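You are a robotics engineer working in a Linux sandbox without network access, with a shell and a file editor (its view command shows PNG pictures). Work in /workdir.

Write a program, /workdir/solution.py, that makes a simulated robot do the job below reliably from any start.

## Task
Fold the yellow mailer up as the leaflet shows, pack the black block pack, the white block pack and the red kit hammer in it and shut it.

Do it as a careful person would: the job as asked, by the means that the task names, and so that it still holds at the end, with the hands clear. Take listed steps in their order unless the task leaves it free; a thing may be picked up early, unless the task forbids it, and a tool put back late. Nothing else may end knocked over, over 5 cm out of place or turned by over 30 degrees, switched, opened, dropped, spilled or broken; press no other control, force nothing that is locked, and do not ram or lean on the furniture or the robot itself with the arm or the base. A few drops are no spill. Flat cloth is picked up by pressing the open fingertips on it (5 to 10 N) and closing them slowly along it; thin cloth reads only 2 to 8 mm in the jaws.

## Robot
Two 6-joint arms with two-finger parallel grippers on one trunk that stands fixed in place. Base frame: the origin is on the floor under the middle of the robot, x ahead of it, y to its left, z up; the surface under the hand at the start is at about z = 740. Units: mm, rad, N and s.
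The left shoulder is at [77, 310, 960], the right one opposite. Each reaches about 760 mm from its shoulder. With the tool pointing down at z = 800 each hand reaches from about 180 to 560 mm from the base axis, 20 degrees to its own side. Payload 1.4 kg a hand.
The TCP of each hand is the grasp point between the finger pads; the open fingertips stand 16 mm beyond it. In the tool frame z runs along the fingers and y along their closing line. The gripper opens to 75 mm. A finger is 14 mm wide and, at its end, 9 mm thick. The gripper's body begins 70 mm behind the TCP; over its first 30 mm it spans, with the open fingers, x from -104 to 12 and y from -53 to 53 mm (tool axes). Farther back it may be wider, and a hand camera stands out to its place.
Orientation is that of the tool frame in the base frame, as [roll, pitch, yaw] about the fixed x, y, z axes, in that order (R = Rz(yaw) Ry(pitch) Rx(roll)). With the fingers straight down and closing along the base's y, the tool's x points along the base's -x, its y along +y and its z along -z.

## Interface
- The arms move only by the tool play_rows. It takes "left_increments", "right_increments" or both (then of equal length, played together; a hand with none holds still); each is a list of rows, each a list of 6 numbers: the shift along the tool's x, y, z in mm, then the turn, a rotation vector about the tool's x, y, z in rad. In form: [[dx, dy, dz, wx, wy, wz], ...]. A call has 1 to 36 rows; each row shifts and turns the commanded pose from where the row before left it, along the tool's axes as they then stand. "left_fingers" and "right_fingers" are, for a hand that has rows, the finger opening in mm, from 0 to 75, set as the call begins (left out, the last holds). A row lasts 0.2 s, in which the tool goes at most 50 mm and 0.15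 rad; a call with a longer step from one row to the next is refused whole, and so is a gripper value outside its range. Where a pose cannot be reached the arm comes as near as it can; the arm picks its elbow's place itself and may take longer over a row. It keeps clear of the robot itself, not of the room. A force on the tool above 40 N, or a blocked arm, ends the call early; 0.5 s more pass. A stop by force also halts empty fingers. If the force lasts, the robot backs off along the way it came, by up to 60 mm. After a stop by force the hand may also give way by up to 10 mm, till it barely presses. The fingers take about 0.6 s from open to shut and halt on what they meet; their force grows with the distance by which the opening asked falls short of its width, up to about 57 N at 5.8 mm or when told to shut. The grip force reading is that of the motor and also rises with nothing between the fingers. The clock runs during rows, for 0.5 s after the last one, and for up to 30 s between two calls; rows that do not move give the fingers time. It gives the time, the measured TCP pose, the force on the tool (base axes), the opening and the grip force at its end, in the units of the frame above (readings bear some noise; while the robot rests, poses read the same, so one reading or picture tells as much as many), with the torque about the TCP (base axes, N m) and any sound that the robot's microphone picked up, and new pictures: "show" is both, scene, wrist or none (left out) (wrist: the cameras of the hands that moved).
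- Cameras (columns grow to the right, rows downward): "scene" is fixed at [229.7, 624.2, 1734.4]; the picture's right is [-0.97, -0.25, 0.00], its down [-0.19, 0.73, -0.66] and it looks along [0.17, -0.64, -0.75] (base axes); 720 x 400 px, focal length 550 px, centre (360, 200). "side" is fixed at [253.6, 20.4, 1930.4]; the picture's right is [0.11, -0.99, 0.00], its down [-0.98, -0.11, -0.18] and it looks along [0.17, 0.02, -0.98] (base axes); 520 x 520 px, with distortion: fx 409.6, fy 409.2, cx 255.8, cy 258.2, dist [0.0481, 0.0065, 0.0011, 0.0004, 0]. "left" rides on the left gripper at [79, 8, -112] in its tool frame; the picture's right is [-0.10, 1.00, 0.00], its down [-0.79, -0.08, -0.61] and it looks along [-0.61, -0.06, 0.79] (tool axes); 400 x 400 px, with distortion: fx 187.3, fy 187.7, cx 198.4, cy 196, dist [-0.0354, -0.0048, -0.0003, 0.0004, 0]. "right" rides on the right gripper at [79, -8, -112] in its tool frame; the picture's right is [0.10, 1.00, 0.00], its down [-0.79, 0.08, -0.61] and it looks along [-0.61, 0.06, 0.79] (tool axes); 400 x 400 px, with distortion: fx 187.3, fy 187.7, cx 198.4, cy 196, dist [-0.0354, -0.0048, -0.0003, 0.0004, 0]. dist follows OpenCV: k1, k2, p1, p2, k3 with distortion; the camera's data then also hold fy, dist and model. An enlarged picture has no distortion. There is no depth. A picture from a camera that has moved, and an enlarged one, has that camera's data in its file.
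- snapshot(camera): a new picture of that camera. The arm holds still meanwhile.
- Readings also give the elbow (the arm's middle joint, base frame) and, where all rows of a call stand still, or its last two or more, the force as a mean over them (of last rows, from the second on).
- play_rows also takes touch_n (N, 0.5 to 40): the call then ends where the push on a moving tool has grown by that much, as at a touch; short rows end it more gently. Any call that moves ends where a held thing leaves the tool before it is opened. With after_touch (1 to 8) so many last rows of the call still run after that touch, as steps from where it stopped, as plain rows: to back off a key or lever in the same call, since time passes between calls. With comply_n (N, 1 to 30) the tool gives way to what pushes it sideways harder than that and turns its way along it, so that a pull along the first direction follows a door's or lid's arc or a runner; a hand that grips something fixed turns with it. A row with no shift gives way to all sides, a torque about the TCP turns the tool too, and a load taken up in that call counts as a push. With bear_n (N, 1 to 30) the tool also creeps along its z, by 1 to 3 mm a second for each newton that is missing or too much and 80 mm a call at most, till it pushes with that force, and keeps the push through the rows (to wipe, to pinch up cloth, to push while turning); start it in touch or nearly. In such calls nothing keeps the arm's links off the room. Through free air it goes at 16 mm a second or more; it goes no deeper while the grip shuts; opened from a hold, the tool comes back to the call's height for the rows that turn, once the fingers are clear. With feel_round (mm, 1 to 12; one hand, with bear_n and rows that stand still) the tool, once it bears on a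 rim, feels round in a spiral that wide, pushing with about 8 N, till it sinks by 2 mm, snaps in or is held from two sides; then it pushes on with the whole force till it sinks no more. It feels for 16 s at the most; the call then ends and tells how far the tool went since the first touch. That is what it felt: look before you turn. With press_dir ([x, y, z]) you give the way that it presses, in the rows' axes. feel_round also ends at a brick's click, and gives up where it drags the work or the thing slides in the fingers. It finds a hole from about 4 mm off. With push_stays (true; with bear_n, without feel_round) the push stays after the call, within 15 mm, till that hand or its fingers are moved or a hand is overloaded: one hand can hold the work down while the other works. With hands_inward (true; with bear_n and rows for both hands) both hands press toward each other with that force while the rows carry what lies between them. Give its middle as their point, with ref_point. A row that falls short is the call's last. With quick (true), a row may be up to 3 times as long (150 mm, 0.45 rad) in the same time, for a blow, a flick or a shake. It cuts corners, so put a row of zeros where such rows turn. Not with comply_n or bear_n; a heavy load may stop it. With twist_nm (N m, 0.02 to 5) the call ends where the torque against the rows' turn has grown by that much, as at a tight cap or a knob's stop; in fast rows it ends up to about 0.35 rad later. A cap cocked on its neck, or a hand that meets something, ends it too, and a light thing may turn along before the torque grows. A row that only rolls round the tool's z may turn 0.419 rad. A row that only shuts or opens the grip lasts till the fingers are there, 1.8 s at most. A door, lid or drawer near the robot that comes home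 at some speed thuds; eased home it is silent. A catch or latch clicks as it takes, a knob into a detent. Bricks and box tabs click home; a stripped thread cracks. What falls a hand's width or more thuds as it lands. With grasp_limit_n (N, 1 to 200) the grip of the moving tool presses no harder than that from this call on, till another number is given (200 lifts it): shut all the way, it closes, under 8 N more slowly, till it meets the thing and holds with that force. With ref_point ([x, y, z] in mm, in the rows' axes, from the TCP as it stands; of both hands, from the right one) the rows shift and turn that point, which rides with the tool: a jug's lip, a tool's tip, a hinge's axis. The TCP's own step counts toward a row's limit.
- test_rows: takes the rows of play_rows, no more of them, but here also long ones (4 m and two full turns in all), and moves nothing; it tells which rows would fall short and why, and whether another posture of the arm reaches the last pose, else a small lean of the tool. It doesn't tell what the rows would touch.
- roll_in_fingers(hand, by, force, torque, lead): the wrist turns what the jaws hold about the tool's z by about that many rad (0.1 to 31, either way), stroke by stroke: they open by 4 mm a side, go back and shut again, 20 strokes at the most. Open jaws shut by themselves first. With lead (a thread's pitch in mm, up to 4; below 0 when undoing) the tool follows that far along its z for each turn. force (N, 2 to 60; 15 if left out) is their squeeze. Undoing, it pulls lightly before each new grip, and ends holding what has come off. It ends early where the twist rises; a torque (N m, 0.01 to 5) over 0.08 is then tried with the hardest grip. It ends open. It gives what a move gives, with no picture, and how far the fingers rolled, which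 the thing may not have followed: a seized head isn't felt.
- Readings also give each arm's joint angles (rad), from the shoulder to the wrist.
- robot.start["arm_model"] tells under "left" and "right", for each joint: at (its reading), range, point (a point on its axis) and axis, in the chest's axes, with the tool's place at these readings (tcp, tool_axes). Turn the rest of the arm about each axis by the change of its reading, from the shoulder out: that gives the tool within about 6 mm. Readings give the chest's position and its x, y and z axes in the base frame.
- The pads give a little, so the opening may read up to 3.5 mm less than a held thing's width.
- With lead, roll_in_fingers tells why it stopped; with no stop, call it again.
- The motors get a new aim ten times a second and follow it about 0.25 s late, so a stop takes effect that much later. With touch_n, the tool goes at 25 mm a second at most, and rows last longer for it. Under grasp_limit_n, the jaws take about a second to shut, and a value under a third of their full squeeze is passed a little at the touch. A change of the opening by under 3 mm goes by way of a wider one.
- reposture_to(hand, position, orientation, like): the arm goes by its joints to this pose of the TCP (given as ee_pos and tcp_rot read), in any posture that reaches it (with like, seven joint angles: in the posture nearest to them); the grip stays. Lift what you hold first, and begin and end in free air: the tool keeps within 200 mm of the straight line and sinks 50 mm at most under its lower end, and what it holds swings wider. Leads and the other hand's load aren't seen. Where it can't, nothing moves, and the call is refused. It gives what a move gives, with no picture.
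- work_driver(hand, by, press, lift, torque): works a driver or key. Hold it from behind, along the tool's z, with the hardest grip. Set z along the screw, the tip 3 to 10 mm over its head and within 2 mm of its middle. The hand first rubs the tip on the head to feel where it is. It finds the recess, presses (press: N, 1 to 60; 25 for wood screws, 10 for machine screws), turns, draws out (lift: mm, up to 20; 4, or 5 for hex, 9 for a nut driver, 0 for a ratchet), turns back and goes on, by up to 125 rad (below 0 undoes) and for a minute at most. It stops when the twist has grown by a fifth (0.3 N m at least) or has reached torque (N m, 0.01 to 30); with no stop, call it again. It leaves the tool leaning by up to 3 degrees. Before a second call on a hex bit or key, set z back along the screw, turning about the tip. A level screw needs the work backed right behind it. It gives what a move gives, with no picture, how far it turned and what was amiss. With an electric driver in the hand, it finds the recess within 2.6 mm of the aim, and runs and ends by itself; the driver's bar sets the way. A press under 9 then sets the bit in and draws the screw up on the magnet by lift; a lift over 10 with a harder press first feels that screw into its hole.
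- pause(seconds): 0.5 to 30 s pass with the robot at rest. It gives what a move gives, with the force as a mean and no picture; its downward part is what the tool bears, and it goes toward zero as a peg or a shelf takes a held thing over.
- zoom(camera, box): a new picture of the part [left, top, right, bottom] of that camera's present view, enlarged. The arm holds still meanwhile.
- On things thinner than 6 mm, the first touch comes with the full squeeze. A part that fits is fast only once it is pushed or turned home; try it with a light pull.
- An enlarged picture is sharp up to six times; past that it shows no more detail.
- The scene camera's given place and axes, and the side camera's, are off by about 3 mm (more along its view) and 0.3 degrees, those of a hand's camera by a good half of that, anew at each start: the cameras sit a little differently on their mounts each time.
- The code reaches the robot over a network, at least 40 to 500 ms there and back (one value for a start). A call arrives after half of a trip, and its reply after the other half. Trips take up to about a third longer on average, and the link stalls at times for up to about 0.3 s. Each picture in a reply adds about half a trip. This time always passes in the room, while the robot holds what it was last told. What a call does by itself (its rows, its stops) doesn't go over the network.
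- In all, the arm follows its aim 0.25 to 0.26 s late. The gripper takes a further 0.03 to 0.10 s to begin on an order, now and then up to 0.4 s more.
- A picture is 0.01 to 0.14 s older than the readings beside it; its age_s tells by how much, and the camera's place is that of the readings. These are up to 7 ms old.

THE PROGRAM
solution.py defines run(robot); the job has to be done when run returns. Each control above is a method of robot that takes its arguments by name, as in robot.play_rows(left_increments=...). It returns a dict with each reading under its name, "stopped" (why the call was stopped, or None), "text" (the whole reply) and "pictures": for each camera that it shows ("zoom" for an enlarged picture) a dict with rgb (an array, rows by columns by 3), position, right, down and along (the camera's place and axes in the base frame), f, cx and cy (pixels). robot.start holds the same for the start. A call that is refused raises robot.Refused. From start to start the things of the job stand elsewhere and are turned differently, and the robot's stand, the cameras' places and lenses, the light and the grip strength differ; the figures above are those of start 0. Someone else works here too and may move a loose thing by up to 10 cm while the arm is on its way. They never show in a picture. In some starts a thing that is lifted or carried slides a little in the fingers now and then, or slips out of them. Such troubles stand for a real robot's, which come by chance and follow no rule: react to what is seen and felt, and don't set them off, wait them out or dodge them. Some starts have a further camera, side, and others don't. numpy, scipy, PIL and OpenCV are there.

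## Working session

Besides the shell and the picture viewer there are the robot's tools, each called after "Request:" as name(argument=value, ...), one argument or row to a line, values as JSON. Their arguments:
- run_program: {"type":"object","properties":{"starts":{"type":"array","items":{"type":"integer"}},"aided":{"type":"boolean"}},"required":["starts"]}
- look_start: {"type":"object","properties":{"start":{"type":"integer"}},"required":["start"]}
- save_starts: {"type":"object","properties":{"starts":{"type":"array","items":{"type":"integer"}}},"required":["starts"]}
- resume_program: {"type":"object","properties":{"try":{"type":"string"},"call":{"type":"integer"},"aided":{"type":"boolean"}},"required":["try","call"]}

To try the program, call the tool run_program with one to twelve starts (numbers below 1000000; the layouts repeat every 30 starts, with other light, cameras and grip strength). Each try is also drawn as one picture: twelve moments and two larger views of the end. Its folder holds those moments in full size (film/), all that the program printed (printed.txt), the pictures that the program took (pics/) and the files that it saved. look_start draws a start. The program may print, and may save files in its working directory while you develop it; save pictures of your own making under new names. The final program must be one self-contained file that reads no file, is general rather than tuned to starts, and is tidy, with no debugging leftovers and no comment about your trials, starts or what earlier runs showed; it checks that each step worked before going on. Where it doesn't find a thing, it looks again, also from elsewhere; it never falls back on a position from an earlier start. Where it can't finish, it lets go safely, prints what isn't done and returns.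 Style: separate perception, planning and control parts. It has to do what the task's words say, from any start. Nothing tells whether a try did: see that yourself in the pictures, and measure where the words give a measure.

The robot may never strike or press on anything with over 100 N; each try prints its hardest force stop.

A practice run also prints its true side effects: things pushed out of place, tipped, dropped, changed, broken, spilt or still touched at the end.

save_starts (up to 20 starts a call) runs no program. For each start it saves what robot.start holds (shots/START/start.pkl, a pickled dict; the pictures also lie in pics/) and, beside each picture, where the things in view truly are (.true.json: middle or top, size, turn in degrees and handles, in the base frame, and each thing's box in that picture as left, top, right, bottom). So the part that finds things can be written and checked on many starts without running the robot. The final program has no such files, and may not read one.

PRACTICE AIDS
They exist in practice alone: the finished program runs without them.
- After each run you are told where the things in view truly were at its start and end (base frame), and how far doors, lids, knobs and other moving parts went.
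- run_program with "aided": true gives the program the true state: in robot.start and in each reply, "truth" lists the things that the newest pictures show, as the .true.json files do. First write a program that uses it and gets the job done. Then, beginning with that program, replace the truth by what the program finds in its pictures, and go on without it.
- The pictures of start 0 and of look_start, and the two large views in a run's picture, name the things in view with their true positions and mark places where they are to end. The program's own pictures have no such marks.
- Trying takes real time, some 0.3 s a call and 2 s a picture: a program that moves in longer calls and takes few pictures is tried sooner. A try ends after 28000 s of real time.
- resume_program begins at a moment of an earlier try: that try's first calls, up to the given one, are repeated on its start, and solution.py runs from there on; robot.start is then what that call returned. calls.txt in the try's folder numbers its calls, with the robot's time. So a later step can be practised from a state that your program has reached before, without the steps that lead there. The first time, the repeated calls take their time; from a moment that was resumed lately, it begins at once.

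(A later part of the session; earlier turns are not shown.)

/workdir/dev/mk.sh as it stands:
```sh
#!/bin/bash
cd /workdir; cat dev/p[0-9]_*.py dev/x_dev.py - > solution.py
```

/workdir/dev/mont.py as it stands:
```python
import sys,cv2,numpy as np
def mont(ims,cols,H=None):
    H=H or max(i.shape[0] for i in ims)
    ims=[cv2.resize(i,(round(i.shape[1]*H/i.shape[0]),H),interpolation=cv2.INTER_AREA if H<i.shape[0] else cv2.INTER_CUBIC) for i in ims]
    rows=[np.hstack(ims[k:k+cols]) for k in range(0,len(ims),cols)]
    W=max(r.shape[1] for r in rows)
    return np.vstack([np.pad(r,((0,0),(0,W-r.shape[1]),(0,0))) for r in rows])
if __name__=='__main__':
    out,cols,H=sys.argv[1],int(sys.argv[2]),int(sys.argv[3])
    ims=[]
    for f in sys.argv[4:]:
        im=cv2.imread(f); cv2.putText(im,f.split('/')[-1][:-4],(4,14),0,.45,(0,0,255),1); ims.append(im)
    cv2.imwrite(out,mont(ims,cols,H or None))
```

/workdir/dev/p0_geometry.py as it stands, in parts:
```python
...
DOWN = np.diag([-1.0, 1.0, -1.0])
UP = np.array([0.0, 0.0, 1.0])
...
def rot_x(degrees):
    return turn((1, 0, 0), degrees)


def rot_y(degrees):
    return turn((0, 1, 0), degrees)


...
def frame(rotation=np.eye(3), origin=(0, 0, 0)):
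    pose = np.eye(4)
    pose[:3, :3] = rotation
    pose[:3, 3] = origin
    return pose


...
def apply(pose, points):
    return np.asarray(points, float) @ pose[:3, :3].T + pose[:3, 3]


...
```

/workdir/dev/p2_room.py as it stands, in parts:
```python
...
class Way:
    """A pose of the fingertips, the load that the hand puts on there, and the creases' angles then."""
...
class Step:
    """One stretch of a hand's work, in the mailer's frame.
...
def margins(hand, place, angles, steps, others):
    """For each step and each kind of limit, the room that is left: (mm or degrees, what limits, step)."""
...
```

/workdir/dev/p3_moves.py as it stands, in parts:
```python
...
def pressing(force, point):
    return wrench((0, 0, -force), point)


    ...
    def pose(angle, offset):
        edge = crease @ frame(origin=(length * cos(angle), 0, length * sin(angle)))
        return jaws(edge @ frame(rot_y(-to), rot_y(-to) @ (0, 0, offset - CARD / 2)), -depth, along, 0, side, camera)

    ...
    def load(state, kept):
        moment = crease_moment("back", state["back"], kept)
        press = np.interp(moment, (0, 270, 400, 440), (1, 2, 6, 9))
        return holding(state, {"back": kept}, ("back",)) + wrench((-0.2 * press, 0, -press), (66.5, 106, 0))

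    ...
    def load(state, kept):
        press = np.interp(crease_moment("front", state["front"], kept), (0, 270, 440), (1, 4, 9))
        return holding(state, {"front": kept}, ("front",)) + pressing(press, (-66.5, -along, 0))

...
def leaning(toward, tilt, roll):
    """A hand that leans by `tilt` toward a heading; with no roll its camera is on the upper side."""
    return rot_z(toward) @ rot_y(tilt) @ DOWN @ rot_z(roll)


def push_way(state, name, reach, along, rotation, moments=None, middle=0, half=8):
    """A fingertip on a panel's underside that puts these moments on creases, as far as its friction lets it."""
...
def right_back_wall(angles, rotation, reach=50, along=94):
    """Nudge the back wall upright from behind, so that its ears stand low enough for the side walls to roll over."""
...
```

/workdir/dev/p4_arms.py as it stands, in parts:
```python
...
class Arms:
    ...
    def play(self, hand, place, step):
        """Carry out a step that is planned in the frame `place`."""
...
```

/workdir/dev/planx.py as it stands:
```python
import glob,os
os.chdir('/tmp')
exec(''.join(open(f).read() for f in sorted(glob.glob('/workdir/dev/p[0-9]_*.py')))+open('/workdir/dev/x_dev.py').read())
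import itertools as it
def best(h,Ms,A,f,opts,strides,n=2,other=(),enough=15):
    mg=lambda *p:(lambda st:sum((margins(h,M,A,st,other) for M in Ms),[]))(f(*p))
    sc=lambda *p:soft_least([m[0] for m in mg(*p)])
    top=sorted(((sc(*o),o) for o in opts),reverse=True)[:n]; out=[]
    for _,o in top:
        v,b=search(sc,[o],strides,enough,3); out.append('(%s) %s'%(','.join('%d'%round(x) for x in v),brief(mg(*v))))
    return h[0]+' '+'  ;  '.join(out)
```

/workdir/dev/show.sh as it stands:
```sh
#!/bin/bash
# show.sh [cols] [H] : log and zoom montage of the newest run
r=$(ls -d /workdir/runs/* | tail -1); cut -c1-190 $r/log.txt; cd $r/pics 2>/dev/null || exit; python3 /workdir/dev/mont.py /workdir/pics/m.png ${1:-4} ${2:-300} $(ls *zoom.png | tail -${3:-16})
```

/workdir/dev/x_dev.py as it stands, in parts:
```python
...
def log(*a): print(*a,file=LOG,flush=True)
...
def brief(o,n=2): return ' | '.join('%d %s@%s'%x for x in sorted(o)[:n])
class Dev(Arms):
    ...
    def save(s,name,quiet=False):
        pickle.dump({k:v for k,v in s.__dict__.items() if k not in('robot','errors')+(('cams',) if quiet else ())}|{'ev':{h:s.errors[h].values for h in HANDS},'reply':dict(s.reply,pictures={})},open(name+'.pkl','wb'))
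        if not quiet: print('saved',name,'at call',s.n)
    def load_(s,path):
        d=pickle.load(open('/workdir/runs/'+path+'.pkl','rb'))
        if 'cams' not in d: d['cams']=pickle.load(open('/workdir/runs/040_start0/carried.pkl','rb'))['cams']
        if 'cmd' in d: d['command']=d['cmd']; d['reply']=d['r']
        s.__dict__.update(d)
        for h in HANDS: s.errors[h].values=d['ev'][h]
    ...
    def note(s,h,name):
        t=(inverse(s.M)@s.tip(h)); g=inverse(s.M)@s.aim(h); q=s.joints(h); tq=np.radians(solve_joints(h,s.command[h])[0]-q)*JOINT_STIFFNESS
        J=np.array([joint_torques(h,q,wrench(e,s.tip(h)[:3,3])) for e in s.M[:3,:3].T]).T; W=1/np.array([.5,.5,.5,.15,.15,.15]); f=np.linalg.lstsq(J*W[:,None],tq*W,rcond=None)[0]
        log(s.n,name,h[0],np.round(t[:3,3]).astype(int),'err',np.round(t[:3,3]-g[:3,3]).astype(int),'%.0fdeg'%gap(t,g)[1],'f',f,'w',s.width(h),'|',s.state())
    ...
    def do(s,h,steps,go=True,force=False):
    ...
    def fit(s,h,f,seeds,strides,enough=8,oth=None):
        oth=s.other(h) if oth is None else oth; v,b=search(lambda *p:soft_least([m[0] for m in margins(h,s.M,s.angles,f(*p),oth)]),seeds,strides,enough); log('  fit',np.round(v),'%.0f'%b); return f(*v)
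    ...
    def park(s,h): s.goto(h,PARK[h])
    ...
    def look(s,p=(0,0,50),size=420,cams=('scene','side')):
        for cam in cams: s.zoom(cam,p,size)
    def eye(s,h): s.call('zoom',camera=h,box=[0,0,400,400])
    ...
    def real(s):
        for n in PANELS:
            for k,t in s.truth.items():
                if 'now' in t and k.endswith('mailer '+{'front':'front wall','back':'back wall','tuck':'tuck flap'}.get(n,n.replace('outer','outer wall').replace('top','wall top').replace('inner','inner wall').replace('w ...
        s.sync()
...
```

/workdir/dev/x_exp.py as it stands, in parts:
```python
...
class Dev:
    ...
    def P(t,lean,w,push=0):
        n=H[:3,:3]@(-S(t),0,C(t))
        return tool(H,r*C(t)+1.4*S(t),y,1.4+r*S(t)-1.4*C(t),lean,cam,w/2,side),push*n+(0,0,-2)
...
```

View /workdir/pics/m.png

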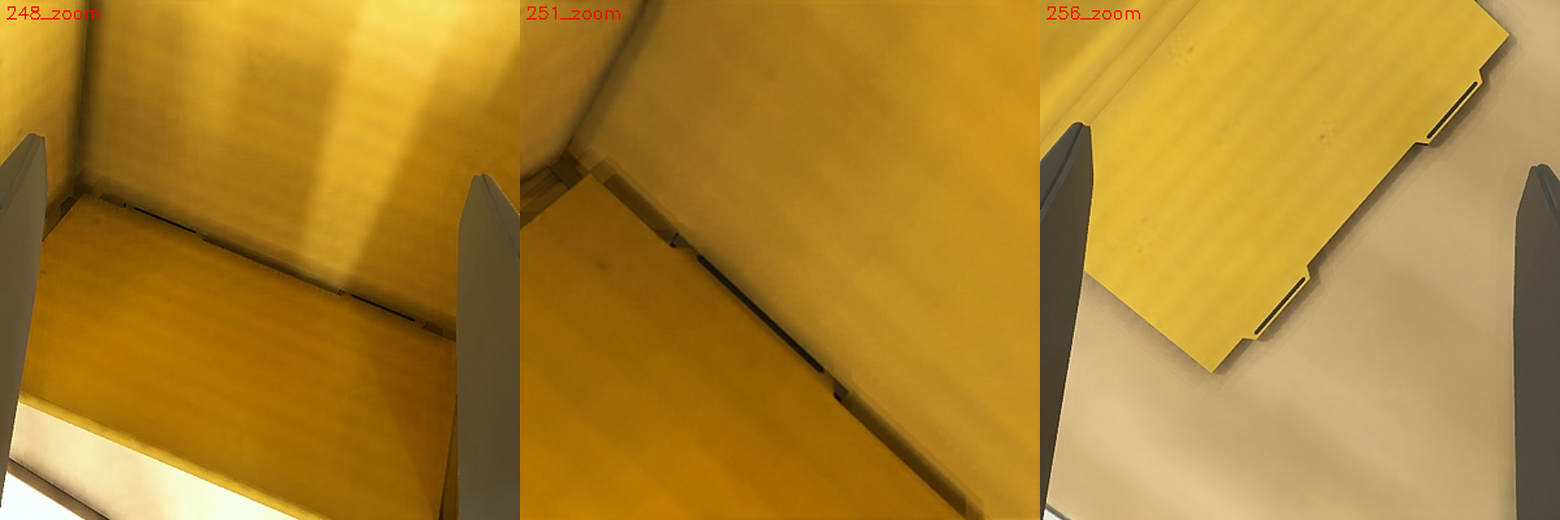

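```bash
cd /workdir; dev/mk.sh <<'E'
def run(robot):
    d=Dev(robot); d.load_('066_start0/free'); d.last={}; d.real(); h='left'
    def bw(t=''): log(t,{k[14:]:v['now'] for k,v in d.truth.items() if ('back w' in k or 'left' in k) and 'now' in v and 'wing' not in k and 'ear' not in k})
    R=rot_y(-36)@DOWN; P=lambda z:frame(R,(12,105,z)); t=('left outer','left top','left inner','left front ear','left back ear')
    d.do(h,[Step('over',[Way(P(130)),Way(P(90))],30),Step('down',[Way(P(30))],30,pace=6,touch=t),Step('near',[Way(P(30))],12,touch=t,rows=4)],force=True); d.eye(h)
    c=apply(P(12),(10,0,-86)); log(c)
    d.play(h,d.M,Step('x',[Way(P(20))],pace=3)); d.note(h,'20'); bw()
    for f in(3,8,14,20,28):
        d.play(h,d.M,Step('x',[Way(P(12),pressing(f,c))],pace=3,rows=3)); d.note(h,'press %d'%f); bw()
    d.eye(h); d.look((0,100,50),250,('scene',))
    d.play(h,d.M,Step('x',[Way(P(12)),Way(P(30))],pace=4)); d.note(h,'eased'); bw()
    d.play(h,d.M,Step('x',[Way(P(30)),Way(P(110))],30)); d.note(h,'off'); bw(); d.save('pressed')
E
```

```text
(no output)
```

Request:
resume_program(
  try="066_start0",
  call=204,
  aided=true,
)

```text
start 0: the program ran to its end; ended at 584 s after 15 calls; force stops 0; side effects: none; picture: runs/067_start0/film.png
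truly, at the start (base frame, mm): yellow mailer middle [382.0, -214.0, 741.0], turned -98.0 degrees; black block pack middle [414.0, 159.0, 756.0], turned -121.0 degrees; yellow mailer inside top [386.0, -214.0, 743.0], turned -98.0 degrees; white block pack middle [490.0, 122.0, 756.0], turned -118.0 degrees; red kit hammer middle [605.0, 65.0, 756.0], turned -26.0 degrees; black two-by-six brick middle [374.0, 441.0, 746.0], turned -91.0 degrees; black two-by-six brick middle [324.0, 438.0, 746.0], turned 92.0 degrees; yellow two-by-two brick middle [423.0, 453.0, 746.0], turned 95.0 degrees; white base plate middle [380.0, 579.0, 742.0], turned -88.0 degrees; black two-by-four brick middle [426.0, 395.0, 746.0], turned 86.0 degrees; yellow mailer front wall middle [282.0, -200.0, 741.0], turned to 0.0 degrees (shut 90.0, open 0.0); black two-by-four brick middle [374.0, 364.0, 746.0], turned 88.0 degrees; black two-by-four brick middle [324.0, 362.0, 746.0], turned -90.0 degrees; yellow mailer left front ear middle [302.0, -66.0, 741.0], turned to -0.0 degrees (shut 90.0, open 0.0); yellow mailer left outer wall middle [403.0, -71.0, 741.0], turned to 0.0 degrees (shut 90.0, open 0.0); black two-by-four brick middle [420.0, 329.0, 746.0], turned -88.0 degrees
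truly, at the end (base frame, mm): yellow mailer middle [406.0, -243.0, 741.0], turned -97.0 degrees; black block pack middle [414.0, 159.0, 756.0], turned -121.0 degrees; yellow mailer inside top [410.0, -244.0, 743.0], turned -97.0 degrees; white block pack middle [490.0, 122.0, 756.0], turned -118.0 degrees; red kit hammer middle [605.0, 66.0, 756.0], turned -26.0 degrees; yellow mailer left wall top middle [419.0, -139.0, 814.0], turned to 71.7 degrees (shut 90.0, open 0.0); yellow mailer left inner wall middle [418.0, -143.0, 780.0], turned to 107.4 degrees (shut 90.0, open 0.0); yellow mailer left outer wall middle [419.0, -136.0, 777.0], turned to 89.8 degrees (shut 90.0, open 0.0); yellow mailer left lid wing middle [502.0, -130.0, 877.0], turned to 0.4 degrees (shut 90.0, open 0.0); yellow mailer left back ear middle [459.0, -144.0, 779.0], turned to 89.6 degrees (shut 90.0, open 0.0); yellow mailer left front ear middle [381.0, -135.0, 777.0], turned to 89.6 degrees (shut 90.0, open 0.0); yellow mailer lid middle [487.0, -253.0, 877.0], turned to -0.4 degrees (shut 90.0, open 0.0); yellow mailer back wall middle [476.0, -252.0, 777.0], turned to 83.8 degrees (shut 90.0, open 0.0); yellow mailer front wall middle [339.0, -235.0, 777.0], turned to 87.7 degrees (shut 90.0, open 0.0); yellow mailer tuck flap middle [498.0, -254.0, 973.0], turned to -0.0 degrees (shut 90.0, open 0.0); yellow mailer right lid wing middle [472.0, -376.0, 878.0], turned to 0.6 degrees (shut 90.0, open 0.0)
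truly, parts that move: yellow mailer front wall turns from 90 (shut) to 0 (open) degrees: 0 at the start, 0 to 87.7 on the way, 87.7 at the end; yellow mailer left front ear turns from 90 (shut) to 0 (open) degrees: -0 at the start, -0 to 89.6 on the way, 89.6 at the end; yellow mailer left outer wall turns from 90 (shut) to 0 (open) degrees: 0 at the start, 0 to 90 on the way, 89.8 at the end; yellow mailer left wall top turns from 90 (shut) to 0 (open) degrees: 74.4 at the start, 71.7 to 74.4 on the way, 71.7 at the end; yellow mailer right front ear turns from 90 (shut) to 0 (open) degrees: 85.2 at the start, 85.2 to 85.2 on the way, 85.2 at the end; yellow mailer left inner wall turns from 90 (shut) to 0 (open) degrees: 104.8 at the start, 104.8 to 107.4 on the way, 107.4 at the end; yellow mailer left back ear turns from 90 (shut) to 0 (open) degrees: 89.6 at the start, 89.6 to 89.6 on the way, 89.6 at the end; yellow mailer left lid wing turns from 90 (shut) to 0 (open) degrees: 0.4 at the start, 0.4 to 0.4 on the way, 0.4 at the end
saved pressed at call 219
```

```bash
cd /workdir; dev/show.sh 3 400 3
```

```text
207 down l [ 10 103  34] err [-2 -2  4] 1deg f [ 0.9 -0.1 -1.3] w 29.9 | [406, -247, 741, -7, 0] liw=104 low=89 lwt=74 lbe=89 lfe=89 bw=83 fw=87 rfe=85
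208 near l [ 12 105  31] err [0 0 1] 0deg f [ 0.2 -0.1 -0.4] w 11.9 | [406, -247, 741, -7, 0] 
[-46.6 105.   75.7]
210 20 l [ 12 105  25] err [0 0 5] 0deg f [ 0.6 -0.4 -1.3] w 11.9 | [406, -246, 741, -7, 0] 
 {'left outer wall': 89.8, 'left inner wall': 105.2, 'left wall top': 74.0, 'back wall': 83.8}
211 press 3 l [  8 106   8] err [-4  1 -4] 1deg f [ 0.8 -0.  -2.4] w 11.9 | [406, -243, 741, -7, 0] liw=106 lwt=72
 {'left outer wall': 89.8, 'left inner wall': 106.9, 'left wall top': 72.2, 'back wall': 83.8}
212 press 8 l [  8 108   7] err [-4  3 -5] 1deg f [ 1.3 -0.2 -7.1] w 11.8 | [406, -243, 741, -7, 0] 
 {'left outer wall': 89.8, 'left inner wall': 106.9, 'left wall top': 72.2, 'back wall': 83.8}
213 press 14 l [  8 108   6] err [-4  3 -6] 1deg f [  2.   -0.2 -12.5] w 11.8 | [406, -243, 741, -7, 0] 
 {'left outer wall': 89.8, 'left inner wall': 106.9, 'left wall top': 72.2, 'back wall': 83.8}
214 press 20 l [  7 109   4] err [-5  4 -8] 2deg f [  2.8  -0.1 -17.9] w 11.8 | [406, -243, 741, -7, 0] 
 {'left outer wall': 89.8, 'left inner wall': 106.9, 'left wall top': 72.2, 'back wall': 83.8}
215 press 28 l [  4 112   1] err [ -8   7 -11] 3deg f [  3.7   0.  -25.1] w 11.9 | [406, -243, 741, -7, 0] 
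 {'left outer wall': 90.0, 'left inner wall': 107.2, 'left wall top': 72.0, 'back wall': 83.8}
218 eased l [ 10 107  23] err [-2  2 -7] 1deg f [-0.5  0.1  1.5] w 11.9 | [406, -243, 741, -7, 0] 
 {'left outer wall': 89.8, 'left inner wall': 107.4, 'left wall top': 71.7, 'back wall': 83.8}
219 off l [ 12 109 103] err [ 0  4 -7] 1deg f [-0.8  0.1  1.6] w 30.1 | [406, -243, 741, -7, 0] 
 {'left wall top': 71.7, 'left inner wall': 107.4, 'left outer wall': 89.8, 'back wall': 83.8}
```

View /workdir/pics/m.png

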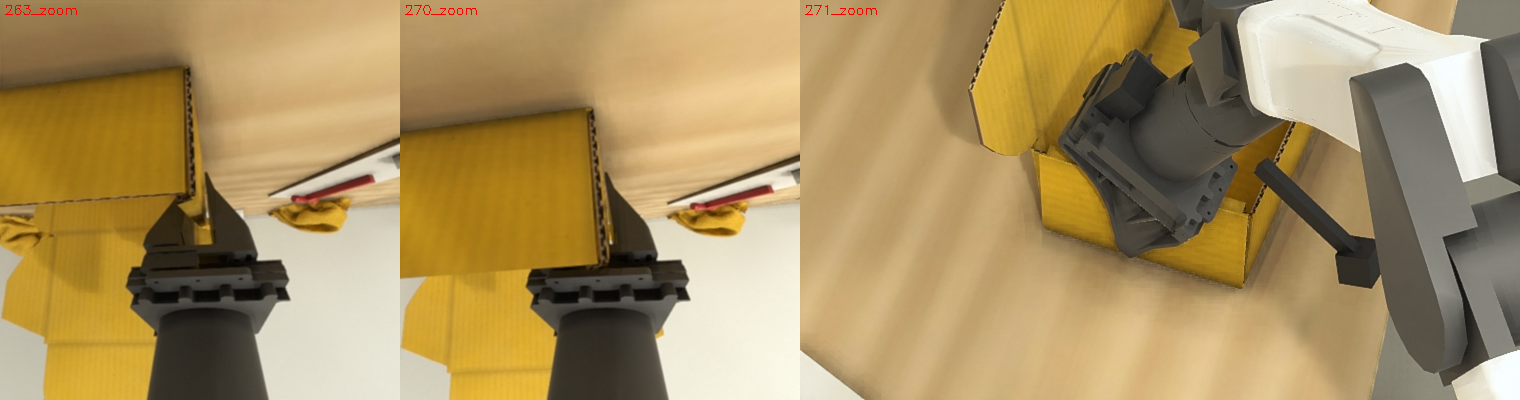

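```bash
cd /workdir; dev/mk.sh <<'E'
def run(robot):
    d=Dev(robot); d.load_('066_start0/free'); d.last={}; d.real(); h='left'
    def bw(t=''): log(t,{k[14:]:v['now'] for k,v in d.truth.items() if ('back w' in k or 'left' in k) and 'now' in v and 'wing' not in k and 'ear' not in k})
    R=leaning(90,38,0); c=np.array([0,102,75.]); P=lambda z:frame(R,c-R@(-26,0,-20.3)+z*UP); t=('left outer','left top','left inner','left front ear','left back ear')
    d.do(h,[Step('over',[Way(P(60)),Way(P(15))],30)],force=True)
    for f in(2,6,12,20,28):
        d.play(h,d.M,Step('x',[Way(P(0),pressing(f,c))],pace=3,rows=3)); d.note(h,'press %d'%f); bw()
    d.eye(h); d.look((0,100,50),250,('scene',))
    d.play(h,d.M,Step('x',[Way(P(0)),Way(P(30))],pace=4)); d.note(h,'eased'); bw(); d.save('pressed')
E
```

```text
(no output)
```

Request:
resume_program(
  try="066_start0",
  call=204,
  aided=true,
)

```text
start 0: the program crashed; ended at 562 s after 2 calls; force stops 0; side effects: none; picture: runs/068_start0/film.png
truly, at the start (base frame, mm): yellow mailer middle [382.0, -214.0, 741.0], turned -98.0 degrees; black block pack middle [414.0, 159.0, 756.0], turned -121.0 degrees; yellow mailer inside top [386.0, -214.0, 743.0], turned -98.0 degrees; white block pack middle [490.0, 122.0, 756.0], turned -118.0 degrees; red kit hammer middle [605.0, 65.0, 756.0], turned -26.0 degrees; black two-by-six brick middle [374.0, 441.0, 746.0], turned -91.0 degrees; black two-by-six brick middle [324.0, 438.0, 746.0], turned 92.0 degrees; yellow two-by-two brick middle [423.0, 453.0, 746.0], turned 95.0 degrees; white base plate middle [380.0, 579.0, 742.0], turned -88.0 degrees; black two-by-four brick middle [426.0, 395.0, 746.0], turned 86.0 degrees; yellow mailer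 front wall middle [282.0, -200.0, 741.0], turned to 0.0 degrees (shut 90.0, open 0.0); black two-by-four brick middle [374.0, 364.0, 746.0], turned 88.0 degrees; black two-by-four brick middle [324.0, 362.0, 746.0], turned -90.0 degrees; yellow mailer left front ear middle [302.0, -66.0, 741.0], turned to -0.0 degrees (shut 90.0, open 0.0); yellow mailer left outer wall middle [403.0, -71.0, 741.0], turned to 0.0 degrees (shut 90.0, open 0.0); black two-by-four brick middle [420.0, 329.0, 746.0], turned -88.0 degrees
truly, at the end (base frame, mm): yellow mailer middle [406.0, -247.0, 741.0], turned -97.0 degrees; black block pack middle [414.0, 159.0, 756.0], turned -121.0 degrees; yellow mailer inside top [410.0, -248.0, 743.0], turned -97.0 degrees; white block pack middle [490.0, 122.0, 756.0], turned -118.0 degrees; red kit hammer middle [605.0, 66.0, 756.0], turned -26.0 degrees; yellow mailer left lid wing middle [501.0, -134.0, 877.0], turned to 0.4 degrees (shut 90.0, open 0.0); yellow mailer left wall top middle [418.0, -143.0, 813.0], turned to 74.4 degrees (shut 90.0, open 0.0); yellow mailer left inner wall middle [418.0, -147.0, 779.0], turned to 104.8 degrees (shut 90.0, open 0.0); yellow mailer left outer wall middle [419.0, -140.0, 777.0], turned to 89.8 degrees (shut 90.0, open 0.0); yellow mailer left back ear middle [458.0, -148.0, 779.0], turned to 89.6 degrees (shut 90.0, open 0.0); yellow mailer lid middle [487.0, -257.0, 877.0], turned to -0.4 degrees (shut 90.0, open 0.0); yellow mailer tuck flap middle [498.0, -258.0, 973.0], turned to -0.0 degrees (shut 90.0, open 0.0); yellow mailer back wall middle [476.0, -256.0, 777.0], turned to 83.8 degrees (shut 90.0, open 0.0); yellow mailer front wall middle [338.0, -239.0, 777.0], turned to 87.7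 degrees (shut 90.0, open 0.0); yellow mailer right lid wing middle [472.0, -380.0, 878.0], turned to 0.6 degrees (shut 90.0, open 0.0); yellow mailer right inner wall middle [380.0, -467.0, 742.0], turned to 0.1 degrees (shut 90.0, open 0.0)
truly, parts that move: yellow mailer front wall turns from 90 (shut) to 0 (open) degrees: 0 at the start, 0 to 87.7 on the way, 87.7 at the end; yellow mailer left front ear turns from 90 (shut) to 0 (open) degrees: -0 at the start, -0 to 89.6 on the way, 89.6 at the end; yellow mailer left outer wall turns from 90 (shut) to 0 (open) degrees: 0 at the start, 0 to 89.8 on the way, 89.8 at the end; yellow mailer right lid wing turns from 90 (shut) to 0 (open) degrees: 0.6 at the start, 0.6 to 0.6 on the way, 0.6 at the end; yellow mailer right inner wall turns from 90 (shut) to 0 (open) degrees: 0.1 at the start, 0.1 to 0.1 on the way, 0.1 at the end; yellow mailer right front ear turns from 90 (shut) to 0 (open) degrees: 85.2 at the start, 85.2 to 85.2 on the way, 85.2 at the end; yellow mailer right wall top turns from 90 (shut) to 0 (open) degrees: -0.1 at the start, -0.1 to -0.1 on the way, -0.1 at the end; yellow mailer right outer wall turns from 90 (shut) to 0 (open) degrees: 0 at the start, 0 to 0 on the way, 0 at the end
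Traceback (most recent call last):
  File "solution.py", line 1069, in run
    d.do(h,[Step('over',[Way(P(60)),Way(P(15))],30)],force=True)
    ~~~~^^^^^^^^^^^^^^^^^^^^^^^^^^^^^^^^^^^^^^^^^^^^^^^^^^^^^^^^
  File "solution.py", line 964, in do
    if go: s.goto(h,s.M@steps[0].ways[0].pose,steps[0].fingers)
           ~~~~~~^^^^^^^^^^^^^^^^^^^^^^^^^^^^^^^^^^^^^^^^^^^^^^
  File "solution.py", line 981, in goto
    s.glide(h,best[1],opening); s.resync(h)
                                ~~~~~~~~^^^
  File "solution.py", line 986, in resync
    s.call('reposture_to',hand=h,position=T[:3,3].tolist(),orientation=Rotation.from_matrix(T[:3,:3]).as_euler('xyz').tolist(),like=list(s.reply[h+'_joint angles']))
    ~~~~~~^^^^^^^^^^^^^^^^^^^^^^^^^^^^^^^^^^^^^^^^^^^^^^^^^^^^^^^^^^^^^^^^^^^^^^^^^^^^^^^^^^^^^^^^^^^^^^^^^^^^^^^^^^^^^^^^^^^^^^^^^^^^^^^^^^^^^^^^^^^^^^^^^^^^^^^^^^^
  File "solution.py", line 936, in call
    s.n+=1; r=super().call(name,**k)
              ~~~~~~~~~~~~^^^^^^^^^^
  File "solution.py", line 829, in call
    reply = getattr(self.robot, control)(**arguments)
Refused: it found no way there; nothing moved
```

```bash
cd /workdir; dev/show.sh 3 400 2
```

```text
  plan -15 reach@over | 12 left top@over
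  TRANSIT 7
   TEXT left hand out of reach, approached as far as the arm can: row 14 (row 14: joint 6 at its end (1 is at the shoulder); short by 20.0 mm and 0.087 rad)
  RESYNC [-4.2  5.2 -1.9 -5.9 -3.3 15.5]
```

View /workdir/pics/m.png

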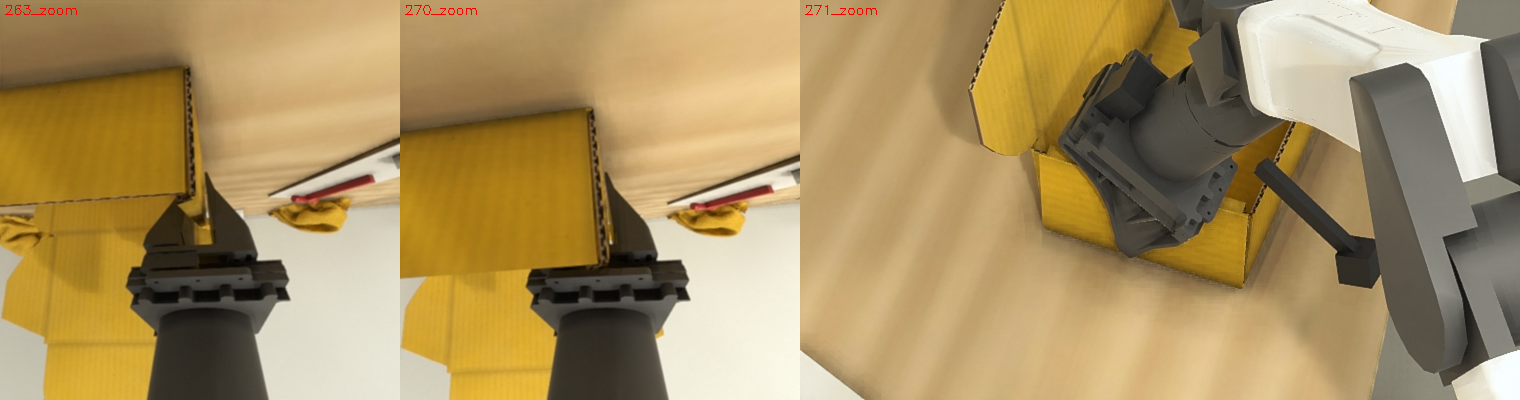

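```bash
cd /workdir; dev/mk.sh <<'E'
def run(robot):
    d=Dev(robot); d.load_('066_start0/free'); d.last={}; d.real(); h='left'
    def bw(t=''): log(t,{k[14:]:v['now'] for k,v in d.truth.items() if ('back w' in k or 'left' in k) and 'now' in v and 'wing' not in k and 'ear' not in k})
    R=rot_x(-55)@DOWN; c=np.array([0,101,75.]); P=lambda z:frame(R,c-R@(0,18,-40)+z*UP); t=('left outer','left top','left inner','left front ear','left back ear')
    d.do(h,[Step('over',[Way(P(60)),Way(P(15))],0)])
    for f in(2,6,12,20,28):
        d.play(h,d.M,Step('x',[Way(P(0),pressing(f,c))],pace=3,rows=3)); d.note(h,'press %d'%f); bw()
    d.eye(h); d.look((0,100,50),250,('scene',))
    d.play(h,d.M,Step('x',[Way(P(0)),Way(P(30))],pace=4)); d.note(h,'eased'); bw(); d.save('pressed')
E
```

```text
(no output)
```

Request:
resume_program(
  try="066_start0",
  call=204,
  aided=true,
)

```text
start 0: the program crashed; ended at 558 s after 0 calls; force stops 0; side effects: none; picture: runs/069_start0/film.png
truly, at the start (base frame, mm): yellow mailer middle [382.0, -214.0, 741.0], turned -98.0 degrees; black block pack middle [414.0, 159.0, 756.0], turned -121.0 degrees; yellow mailer inside top [386.0, -214.0, 743.0], turned -98.0 degrees; white block pack middle [490.0, 122.0, 756.0], turned -118.0 degrees; red kit hammer middle [605.0, 65.0, 756.0], turned -26.0 degrees; black two-by-six brick middle [374.0, 441.0, 746.0], turned -91.0 degrees; black two-by-six brick middle [324.0, 438.0, 746.0], turned 92.0 degrees; yellow two-by-two brick middle [423.0, 453.0, 746.0], turned 95.0 degrees; white base plate middle [380.0, 579.0, 742.0], turned -88.0 degrees; black two-by-four brick middle [426.0, 395.0, 746.0], turned 86.0 degrees; yellow mailer front wall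 middle [282.0, -200.0, 741.0], turned to 0.0 degrees (shut 90.0, open 0.0); black two-by-four brick middle [374.0, 364.0, 746.0], turned 88.0 degrees; black two-by-four brick middle [324.0, 362.0, 746.0], turned -90.0 degrees; yellow mailer left front ear middle [302.0, -66.0, 741.0], turned to -0.0 degrees (shut 90.0, open 0.0); yellow mailer left outer wall middle [403.0, -71.0, 741.0], turned to 0.0 degrees (shut 90.0, open 0.0); black two-by-four brick middle [420.0, 329.0, 746.0], turned -88.0 degrees
truly, at the end (base frame, mm): yellow mailer middle [406.0, -247.0, 741.0], turned -97.0 degrees; black block pack middle [414.0, 159.0, 756.0], turned -121.0 degrees; yellow mailer inside top [410.0, -248.0, 743.0], turned -97.0 degrees; white block pack middle [490.0, 122.0, 756.0], turned -118.0 degrees; red kit hammer middle [605.0, 66.0, 756.0], turned -26.0 degrees; yellow mailer right lid wing middle [472.0, -380.0, 878.0], turned to 0.6 degrees (shut 90.0, open 0.0); yellow mailer right inner wall middle [380.0, -467.0, 742.0], turned to 0.1 degrees (shut 90.0, open 0.0); yellow mailer right front ear middle [356.0, -350.0, 777.0], turned to 85.2 degrees (shut 90.0, open 0.0); yellow mailer right wall top middle [384.0, -429.0, 742.0], turned to -0.1 degrees (shut 90.0, open 0.0); yellow mailer right outer wall middle [389.0, -390.0, 742.0], turned to 0.0 degrees (shut 90.0, open 0.0); yellow mailer right back ear middle [471.0, -389.0, 774.0], turned to -22.6 degrees (shut 90.0, open 0.0); black two-by-four brick middle [324.0, 362.0, 746.0], turned -90.0 degrees; black two-by-four brick middle [420.0, 329.0, 746.0], turned -88.0 degrees; black two-by-four brick middle [374.0, 364.0, 746.0], turned 88.0 degrees; yellow mailer tuck flap middle [498.0, -258.0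, 973.0], turned to -0.0 degrees (shut 90.0, open 0.0); yellow mailer lid middle [487.0, -257.0, 877.0], turned to -0.4 degrees (shut 90.0, open 0.0)
truly, parts that move: yellow mailer front wall turns from 90 (shut) to 0 (open) degrees: 0 at the start, 0 to 0 on the way, 0 at the end; yellow mailer left front ear turns from 90 (shut) to 0 (open) degrees: -0 at the start, -0 to -0 on the way, -0 at the end; yellow mailer left outer wall turns from 90 (shut) to 0 (open) degrees: 0 at the start, 0 to 0 on the way, 0 at the end; yellow mailer right lid wing turns from 90 (shut) to 0 (open) degrees: 0.6 at the start, 0.6 to 0.6 on the way, 0.6 at the end; yellow mailer right inner wall turns from 90 (shut) to 0 (open) degrees: 0.1 at the start, 0.1 to 0.1 on the way, 0.1 at the end; yellow mailer right front ear turns from 90 (shut) to 0 (open) degrees: 85.2 at the start, 85.2 to 85.2 on the way, 85.2 at the end; yellow mailer right wall top turns from 90 (shut) to 0 (open) degrees: -0.1 at the start, -0.1 to -0.1 on the way, -0.1 at the end; yellow mailer right outer wall turns from 90 (shut) to 0 (open) degrees: 0 at the start, 0 to 0 on the way, 0 at the end
Traceback (most recent call last):
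  File "solution.py", line 1069, in run
    d.do(h,[Step('over',[Way(P(60)),Way(P(15))],0)])
    ~~~~^^^^^^^^^^^^^^^^^^^^^^^^^^^^^^^^^^^^^^^^^^^^
  File "solution.py", line 963, in do
    if min(o)[0]<-3 and not force: raise RuntimeError('plan')
                                   ^^^^^^^^^^^^^^^^^^^^^^^^^^
RuntimeError: plan
```

```bash
cd /workdir; dev/show.sh 3 400 2
```

```text
  plan -17 left wing@over | 33 reach@over
```

View /workdir/pics/m.png

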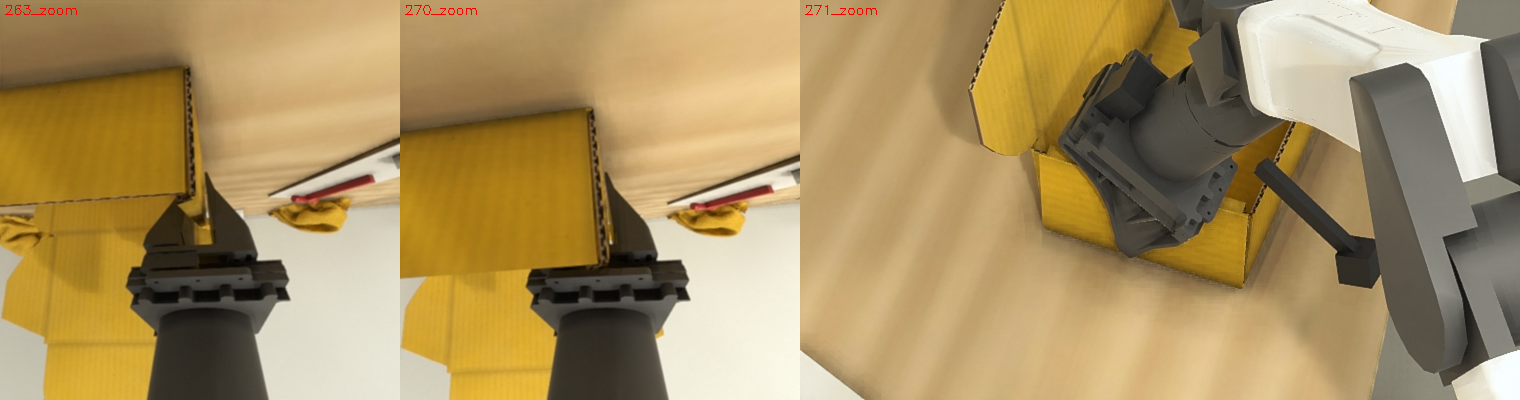

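```bash
cd /workdir; dev/mk.sh <<'E'
def run(robot):
    d=Dev(robot); d.load_('066_start0/free'); d.last={}; d.real(); h='left'
    def bw(t=''): log(t,{k[14:]:v['now'] for k,v in d.truth.items() if ('back w' in k or 'left' in k) and 'now' in v and 'wing' not in k and 'ear' not in k})
    R=rot_x(-52)@rot_y(-25)@DOWN; c=np.array([-10,101,75.]); P=lambda z:frame(R,c-R@(4,18,-40)+z*UP); t=('left outer','left top','left inner','left front ear','left back ear')
    d.do(h,[Step('over',[Way(P(60)),Way(P(15))],0)])
    for f in(2,6,12,20,28):
        d.play(h,d.M,Step('x',[Way(P(0),pressing(f,c))],pace=3,rows=3)); d.note(h,'press %d'%f); bw()
    d.eye(h); d.look((0,100,50),250,('scene',))
    d.play(h,d.M,Step('x',[Way(P(0)),Way(P(30))],pace=4)); d.note(h,'eased'); bw(); d.save('pressed')
E
cat > /tmp/a.py <<'E'
exec(open('/workdir/dev/planx.py').read())
D=pickle.load(open('/workdir/runs/066_start0/free.pkl','rb')); M=D['M']; A=D['angles']
R=rot_x(-52)@rot_y(-25)@DOWN; c=np.array([-10,101,75.]); P=lambda z:frame(R,c-R@(4,18,-40)+z*UP)
print(brief(margins('left',M,A,[Step('over',[Way(P(60)),Way(P(15))],0)],())))
E
python3 /tmp/a.py
```

```text
6 left wing@over | 56 reach@over
```

Request:
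resume_program(
  try="066_start0",
  call=204,
  aided=true,
)

```text
start 0: the program crashed; ended at 568 s after 5 calls; force stops 0; side effects: none; picture: runs/070_start0/film.png
truly, at the start (base frame, mm): yellow mailer middle [382.0, -214.0, 741.0], turned -98.0 degrees; black block pack middle [414.0, 159.0, 756.0], turned -121.0 degrees; yellow mailer inside top [386.0, -214.0, 743.0], turned -98.0 degrees; white block pack middle [490.0, 122.0, 756.0], turned -118.0 degrees; red kit hammer middle [605.0, 65.0, 756.0], turned -26.0 degrees; black two-by-six brick middle [374.0, 441.0, 746.0], turned -91.0 degrees; black two-by-six brick middle [324.0, 438.0, 746.0], turned 92.0 degrees; yellow two-by-two brick middle [423.0, 453.0, 746.0], turned 95.0 degrees; white base plate middle [380.0, 579.0, 742.0], turned -88.0 degrees; black two-by-four brick middle [426.0, 395.0, 746.0], turned 86.0 degrees; yellow mailer front wall middle [282.0, -200.0, 741.0], turned to 0.0 degrees (shut 90.0, open 0.0); black two-by-four brick middle [374.0, 364.0, 746.0], turned 88.0 degrees; black two-by-four brick middle [324.0, 362.0, 746.0], turned -90.0 degrees; yellow mailer left front ear middle [302.0, -66.0, 741.0], turned to -0.0 degrees (shut 90.0, open 0.0); yellow mailer left outer wall middle [403.0, -71.0, 741.0], turned to 0.0 degrees (shut 90.0, open 0.0); black two-by-four brick middle [420.0, 329.0, 746.0], turned -88.0 degrees
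truly, at the end (base frame, mm): yellow mailer middle [406.0, -247.0, 741.0], turned -97.0 degrees; black block pack middle [414.0, 159.0, 756.0], turned -121.0 degrees; yellow mailer inside top [410.0, -248.0, 743.0], turned -97.0 degrees; white block pack middle [490.0, 122.0, 756.0], turned -118.0 degrees; red kit hammer middle [605.0, 66.0, 756.0], turned -26.0 degrees; yellow mailer left wall top middle [418.0, -143.0, 813.0], turned to 76.4 degrees (shut 90.0, open 0.0); yellow mailer left inner wall middle [418.0, -147.0, 779.0], turned to 102.9 degrees (shut 90.0, open 0.0); yellow mailer left outer wall middle [419.0, -140.0, 777.0], turned to 89.7 degrees (shut 90.0, open 0.0); yellow mailer left back ear middle [458.0, -148.0, 779.0], turned to 89.6 degrees (shut 90.0, open 0.0); yellow mailer left lid wing middle [501.0, -134.0, 878.0], turned to 0.4 degrees (shut 90.0, open 0.0); yellow mailer back wall middle [476.0, -256.0, 777.0], turned to 83.9 degrees (shut 90.0, open 0.0); yellow mailer front wall middle [338.0, -239.0, 777.0], turned to 87.7 degrees (shut 90.0, open 0.0); yellow mailer lid middle [487.0, -257.0, 877.0], turned to -0.4 degrees (shut 90.0, open 0.0); yellow mailer tuck flap middle [498.0, -258.0, 973.0], turned to -0.0 degrees (shut 90.0, open 0.0); yellow mailer right front ear middle [356.0, -350.0, 777.0], turned to 85.2 degrees (shut 90.0, open 0.0); yellow mailer right lid wing middle [472.0, -380.0, 878.0], turned to 0.6 degrees (shut 90.0, open 0.0)
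truly, parts that move: yellow mailer front wall turns from 90 (shut) to 0 (open) degrees: 0 at the start, 0 to 87.7 on the way, 87.7 at the end; yellow mailer left front ear turns from 90 (shut) to 0 (open) degrees: -0 at the start, -0 to 89.6 on the way, 89.6 at the end; yellow mailer left outer wall turns from 90 (shut) to 0 (open) degrees: 0 at the start, 0 to 89.8 on the way, 89.7 at the end; yellow mailer right lid wing turns from 90 (shut) to 0 (open) degrees: 0.6 at the start, 0.6 to 0.6 on the way, 0.6 at the end; yellow mailer right inner wall turns from 90 (shut) to 0 (open) degrees: 0.1 at the start, 0.1 to 0.1 on the way, 0.1 at the end; yellow mailer right front ear turns from 90 (shut) to 0 (open) degrees: 85.2 at the start, 85.2 to 85.2 on the way, 85.2 at the end; yellow mailer right wall top turns from 90 (shut) to 0 (open) degrees: -0.1 at the start, -0.1 to -0.1 on the way, -0.1 at the end; yellow mailer right outer wall turns from 90 (shut) to 0 (open) degrees: 0 at the start, 0 to 0 on the way, 0 at the end
Traceback (most recent call last):
  File "solution.py", line 1071, in run
    d.play(h,d.M,Step('x',[Way(P(0),pressing(f,c))],pace=3,rows=3)); d.note(h,'press %d'%f); bw()
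    ~~~~~~^^^^^^^^^^^^^^^^^^^^^^^^^^^^^^^^^^^^^^^^^^^^^^^^^^^^^^^^^
  File "solution.py", line 897, in play
    self.follow({hand: ways}, step.pace, step.rows, **options)
    ~~~~~~~~~~~^^^^^^^^^^^^^^^^^^^^^^^^^^^^^^^^^^^^^^^^^^^^^^^
  File "solution.py", line 870, in follow
    self.send({hand: self.rows(hand, ways, pace, least) for hand, ways in paths.items()}, **options)
    ~~~~~~~~~^^^^^^^^^^^^^^^^^^^^^^^^^^^^^^^^^^^^^^^^^^^^^^^^^^^^^^^^^^^^^^^^^^^^^^^^^^^^^^^^^^^^^^^
  File "solution.py", line 887, in send
    raise Trouble(stopped)
<run_path>.Trouble: stopped in row 3 (left hand): the arm was blocked (hand on something outside); the commanded pose is now the measured one
```

```bash
cd /workdir; dev/show.sh 3 400 2
```

```text
207 press 2 l [10 66 67] err [-1  3 -1] 1deg f [ 0.8 -1.8 -2.6] w 0.0 | [406, -247, 741, -7, 0] lwt=74 liw=104 low=89 lbe=89 lfe=89 bw=83 fw=87 rfe=85
 {'left wall top': 74.4, 'left inner wall': 104.8, 'left outer wall': 89.8, 'back wall': 83.8}
208 press 6 l [ 9 66 64] err [-1  4 -4] 1deg f [ 0.6 -1.8 -5.8] w 0.0 | [406, -247, 741, -7, 0] 
 {'left wall top': 74.4, 'left inner wall': 104.8, 'left outer wall': 89.8, 'back wall': 83.8}
   TEXT stopped in row 3 (left hand): the arm was blocked (hand on something outside); the commanded pose is now the measured one
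```

```bash
cd /workdir; dev/mk.sh <<'E'
def run(robot):
    d=Dev(robot); d.load_('064_start0/rim'); d.last={}; d.real(); h='left'
    def bw(t=''): log(t,{k[14:]:v['now'] for k,v in d.truth.items() if ('back w' in k or 'left' in k) and 'now' in v and 'wing' not in k and 'ear' not in k})
    d.park('left'); d.real()
    st=d.fit('left',lambda a,t,r:right_back_wall(d.angles,leaning(a,t,r)),[(100,75,95)],(16,8,20),6)
    d.do(h,st[:1]); R=st[0].ways[0].pose[:3,:3]
    for a,m in((84,50),(88,120),(92,200),(94,280)):
        d.play(h,d.M,Step('x',[push_way(dict(d.angles,back=a),'back',50,94,R,{'back':m})],pace=4,rows=3)); d.note(h,'nudge'); bw()
    d.do(h,st[2:],go=False); bw('after'); d.real(); d.save('nudged')
    R=rot_y(-24)@DOWN; P=lambda z:frame(R,(-8,105,z)); t=('left outer','left top','left inner','left front ear','left back ear')
    d.do(h,[Step('over',[Way(P(130)),Way(P(90))],30),Step('down',[Way(P(46))],30,pace=6,touch=t)],force=True); bw()
    d.play(h,d.M,Step('x',[Way(P(46))],0,grip=12,rows=6)); bw('grip')
    d.play(h,d.M,Step('x',[Way(P(46),pressing(8,P(46)[:3,3])),Way(P(35),pressing(18,P(35)[:3,3]))],pace=4)); d.note(h,'slide'); bw()
    d.play(h,d.M,Step('x',[Way(P(35))],30,rows=4)); bw('open')
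    d.play(h,d.M,Step('x',[Way(P(110))],30)); d.note(h,'off'); bw(); d.save('pressed')
E
```

```text
(no output)
```

Request:
resume_program(
  try="064_start0",
  call=188,
  aided=true,
)

```text
start 0: the program crashed; ended at 542 s after 8 calls; force stops 0; side effects: kitbox front is still touched; goods board is still touched; picture: runs/071_start0/film.png
truly, at the start (base frame, mm): yellow mailer middle [382.0, -214.0, 741.0], turned -98.0 degrees; black block pack middle [414.0, 159.0, 756.0], turned -121.0 degrees; yellow mailer inside top [386.0, -214.0, 743.0], turned -98.0 degrees; white block pack middle [490.0, 122.0, 756.0], turned -118.0 degrees; red kit hammer middle [605.0, 65.0, 756.0], turned -26.0 degrees; black two-by-six brick middle [374.0, 441.0, 746.0], turned -91.0 degrees; black two-by-six brick middle [324.0, 438.0, 746.0], turned 92.0 degrees; yellow two-by-two brick middle [423.0, 453.0, 746.0], turned 95.0 degrees; white base plate middle [380.0, 579.0, 742.0], turned -88.0 degrees; black two-by-four brick middle [426.0, 395.0, 746.0], turned 86.0 degrees; yellow mailer front wall middle [282.0, -200.0, 741.0], turned to 0.0 degrees (shut 90.0, open 0.0); black two-by-four brick middle [374.0, 364.0, 746.0], turned 88.0 degrees; black two-by-four brick middle [324.0, 362.0, 746.0], turned -90.0 degrees; yellow mailer left front ear middle [302.0, -66.0, 741.0], turned to -0.0 degrees (shut 90.0, open 0.0); yellow mailer left outer wall middle [403.0, -71.0, 741.0], turned to 0.0 degrees (shut 90.0, open 0.0); black two-by-four brick middle [420.0, 329.0, 746.0], turned -88.0 degrees
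truly, at the end (base frame, mm): yellow mailer middle [398.0, -252.0, 741.0], turned -100.0 degrees; black block pack middle [414.0, 160.0, 756.0], turned -121.0 degrees; yellow mailer inside top [402.0, -253.0, 743.0], turned -100.0 degrees; white block pack middle [490.0, 122.0, 756.0], turned -118.0 degrees; red kit hammer middle [605.0, 66.0, 755.0], turned -26.0 degrees; yellow mailer right front ear middle [343.0, -352.0, 777.0], turned to 85.2 degrees (shut 90.0, open 0.0); yellow mailer front wall middle [331.0, -241.0, 777.0], turned to 87.6 degrees (shut 90.0, open 0.0); yellow mailer left back ear middle [453.0, -155.0, 777.0], turned to 89.6 degrees (shut 90.0, open 0.0); yellow mailer left lid wing middle [489.0, -142.0, 878.0], turned to 0.4 degrees (shut 90.0, open 0.0); yellow mailer left outer wall middle [416.0, -146.0, 777.0], turned to 89.8 degrees (shut 90.0, open 0.0); yellow mailer left wall top middle [416.0, -149.0, 814.0], turned to 73.4 degrees (shut 90.0, open 0.0); yellow mailer left inner wall middle [415.0, -152.0, 779.0], turned to 105.8 degrees (shut 90.0, open 0.0); yellow mailer right outer wall middle [374.0, -394.0, 742.0], turned to 0.3 degrees (shut 90.0, open 0.0); yellow mailer left front ear middle [378.0, -142.0, 777.0], turned to 89.6 degrees (shut 90.0, open 0.0); yellow mailer right wall top middle [368.0, -433.0, 742.0], turned to -0.1 degrees (shut 90.0, open 0.0); yellow mailer back wall middle [465.0, -264.0, 777.0], turned to 87.9 degrees (shut 90.0, open 0.0)
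truly, parts that move: yellow mailer front wall turns from 90 (shut) to 0 (open) degrees: 0 at the start, 0 to 90.1 on the way, 87.6 at the end; yellow mailer left front ear turns from 90 (shut) to 0 (open) degrees: -0 at the start, -0 to 89.6 on the way, 89.6 at the end; yellow mailer left outer wall turns from 90 (shut) to 0 (open) degrees: 0 at the start, 0 to 89.8 on the way, 89.8 at the end; yellow mailer left wall top turns from 90 (shut) to 0 (open) degrees: 74.4 at the start, 73.4 to 74.4 on the way, 73.4 at the end; yellow mailer right front ear turns from 90 (shut) to 0 (open) degrees: 85.2 at the start, 85.2 to 85.2 on the way, 85.2 at the end; yellow mailer left inner wall turns from 90 (shut) to 0 (open) degrees: 104.8 at the start, 104.8 to 105.8 on the way, 105.8 at the end; yellow mailer left back ear turns from 90 (shut) to 0 (open) degrees: 89.6 at the start, 89.6 to 89.6 on the way, 89.6 at the end; yellow mailer left lid wing turns from 90 (shut) to 0 (open) degrees: 0.4 at the start, 0.4 to 0.4 on the way, 0.4 at the end
saved nudged at call 196
Traceback (most recent call last):
  File "solution.py", line 1075, in run
    d.do(h,[Step('over',[Way(P(130)),Way(P(90))],30),Step('down',[Way(P(46))],30,pace=6,touch=t)],force=True); bw()
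    ~~~~^^^^^^^^^^^^^^^^^^^^^^^^^^^^^^^^^^^^^^^^^^^^^^^^^^^^^^^^^^^^^^^^^^^^^^^^^^^^^^^^^^^^^^^^^^^^^^^^^^^^^
  File "solution.py", line 964, in do
    if go: s.goto(h,s.M@steps[0].ways[0].pose,steps[0].fingers)
           ~~~~~~^^^^^^^^^^^^^^^^^^^^^^^^^^^^^^^^^^^^^^^^^^^^^^
  File "solution.py", line 980, in goto
    if best[0]<-6: raise RuntimeError('transit')
                   ^^^^^^^^^^^^^^^^^^^^^^^^^^^^^
RuntimeError: transit
```

```bash
cd /workdir; dev/show.sh 3 400 2
```

```text
  fit [112.  85.  92.] -4
  plan 3 table@over | 4 other arm or things@over
  TRANSIT 5
192 nudge l [78 95 43] err [-2  1 -7] 1deg f [-0.5 -0.6  0.6] w 0.0 | [400, -254, 742, -11, 0] lbe=89 rfe=85 fw=87 low=89 liw=104 lwt=74 lfe=89 bw=87
 {'left outer wall': 89.8, 'left inner wall': 104.8, 'left wall top': 74.4, 'back wall': 87.0}
193 nudge l [73 96 46] err [-3  2 -5] 1deg f [-1.4 -1.3  0.3] w 0.0 | [399, -253, 743, -10, 1] 
 {'left outer wall': 89.8, 'left inner wall': 104.9, 'left wall top': 74.3, 'back wall': 87.7}
194 nudge l [70 98 48] err [-3  4 -3] 1deg f [-2.5 -2.2 -0.5] w 0.0 | [398, -252, 744, -9, 2] fw=89
 {'left outer wall': 89.8, 'left inner wall': 104.9, 'left wall top': 74.3, 'back wall': 87.9}
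195 nudge l [67 97 49] err [-4  3 -3] 1deg f [-4.  -2.1 -0.8] w 0.0 | [398, -252, 744, -9, 3] 
 {'left outer wall': 89.8, 'left inner wall': 105.0, 'left wall top': 74.3, 'back wall': 88.0}
  plan 3 table@away | 4 other arm or things@away
after {'left outer wall': 89.8, 'left wall top': 73.4, 'left inner wall': 105.8, 'back wall': 87.9}
  plan -12 reach@over | 7 reach@down
  TRANSIT -12
```

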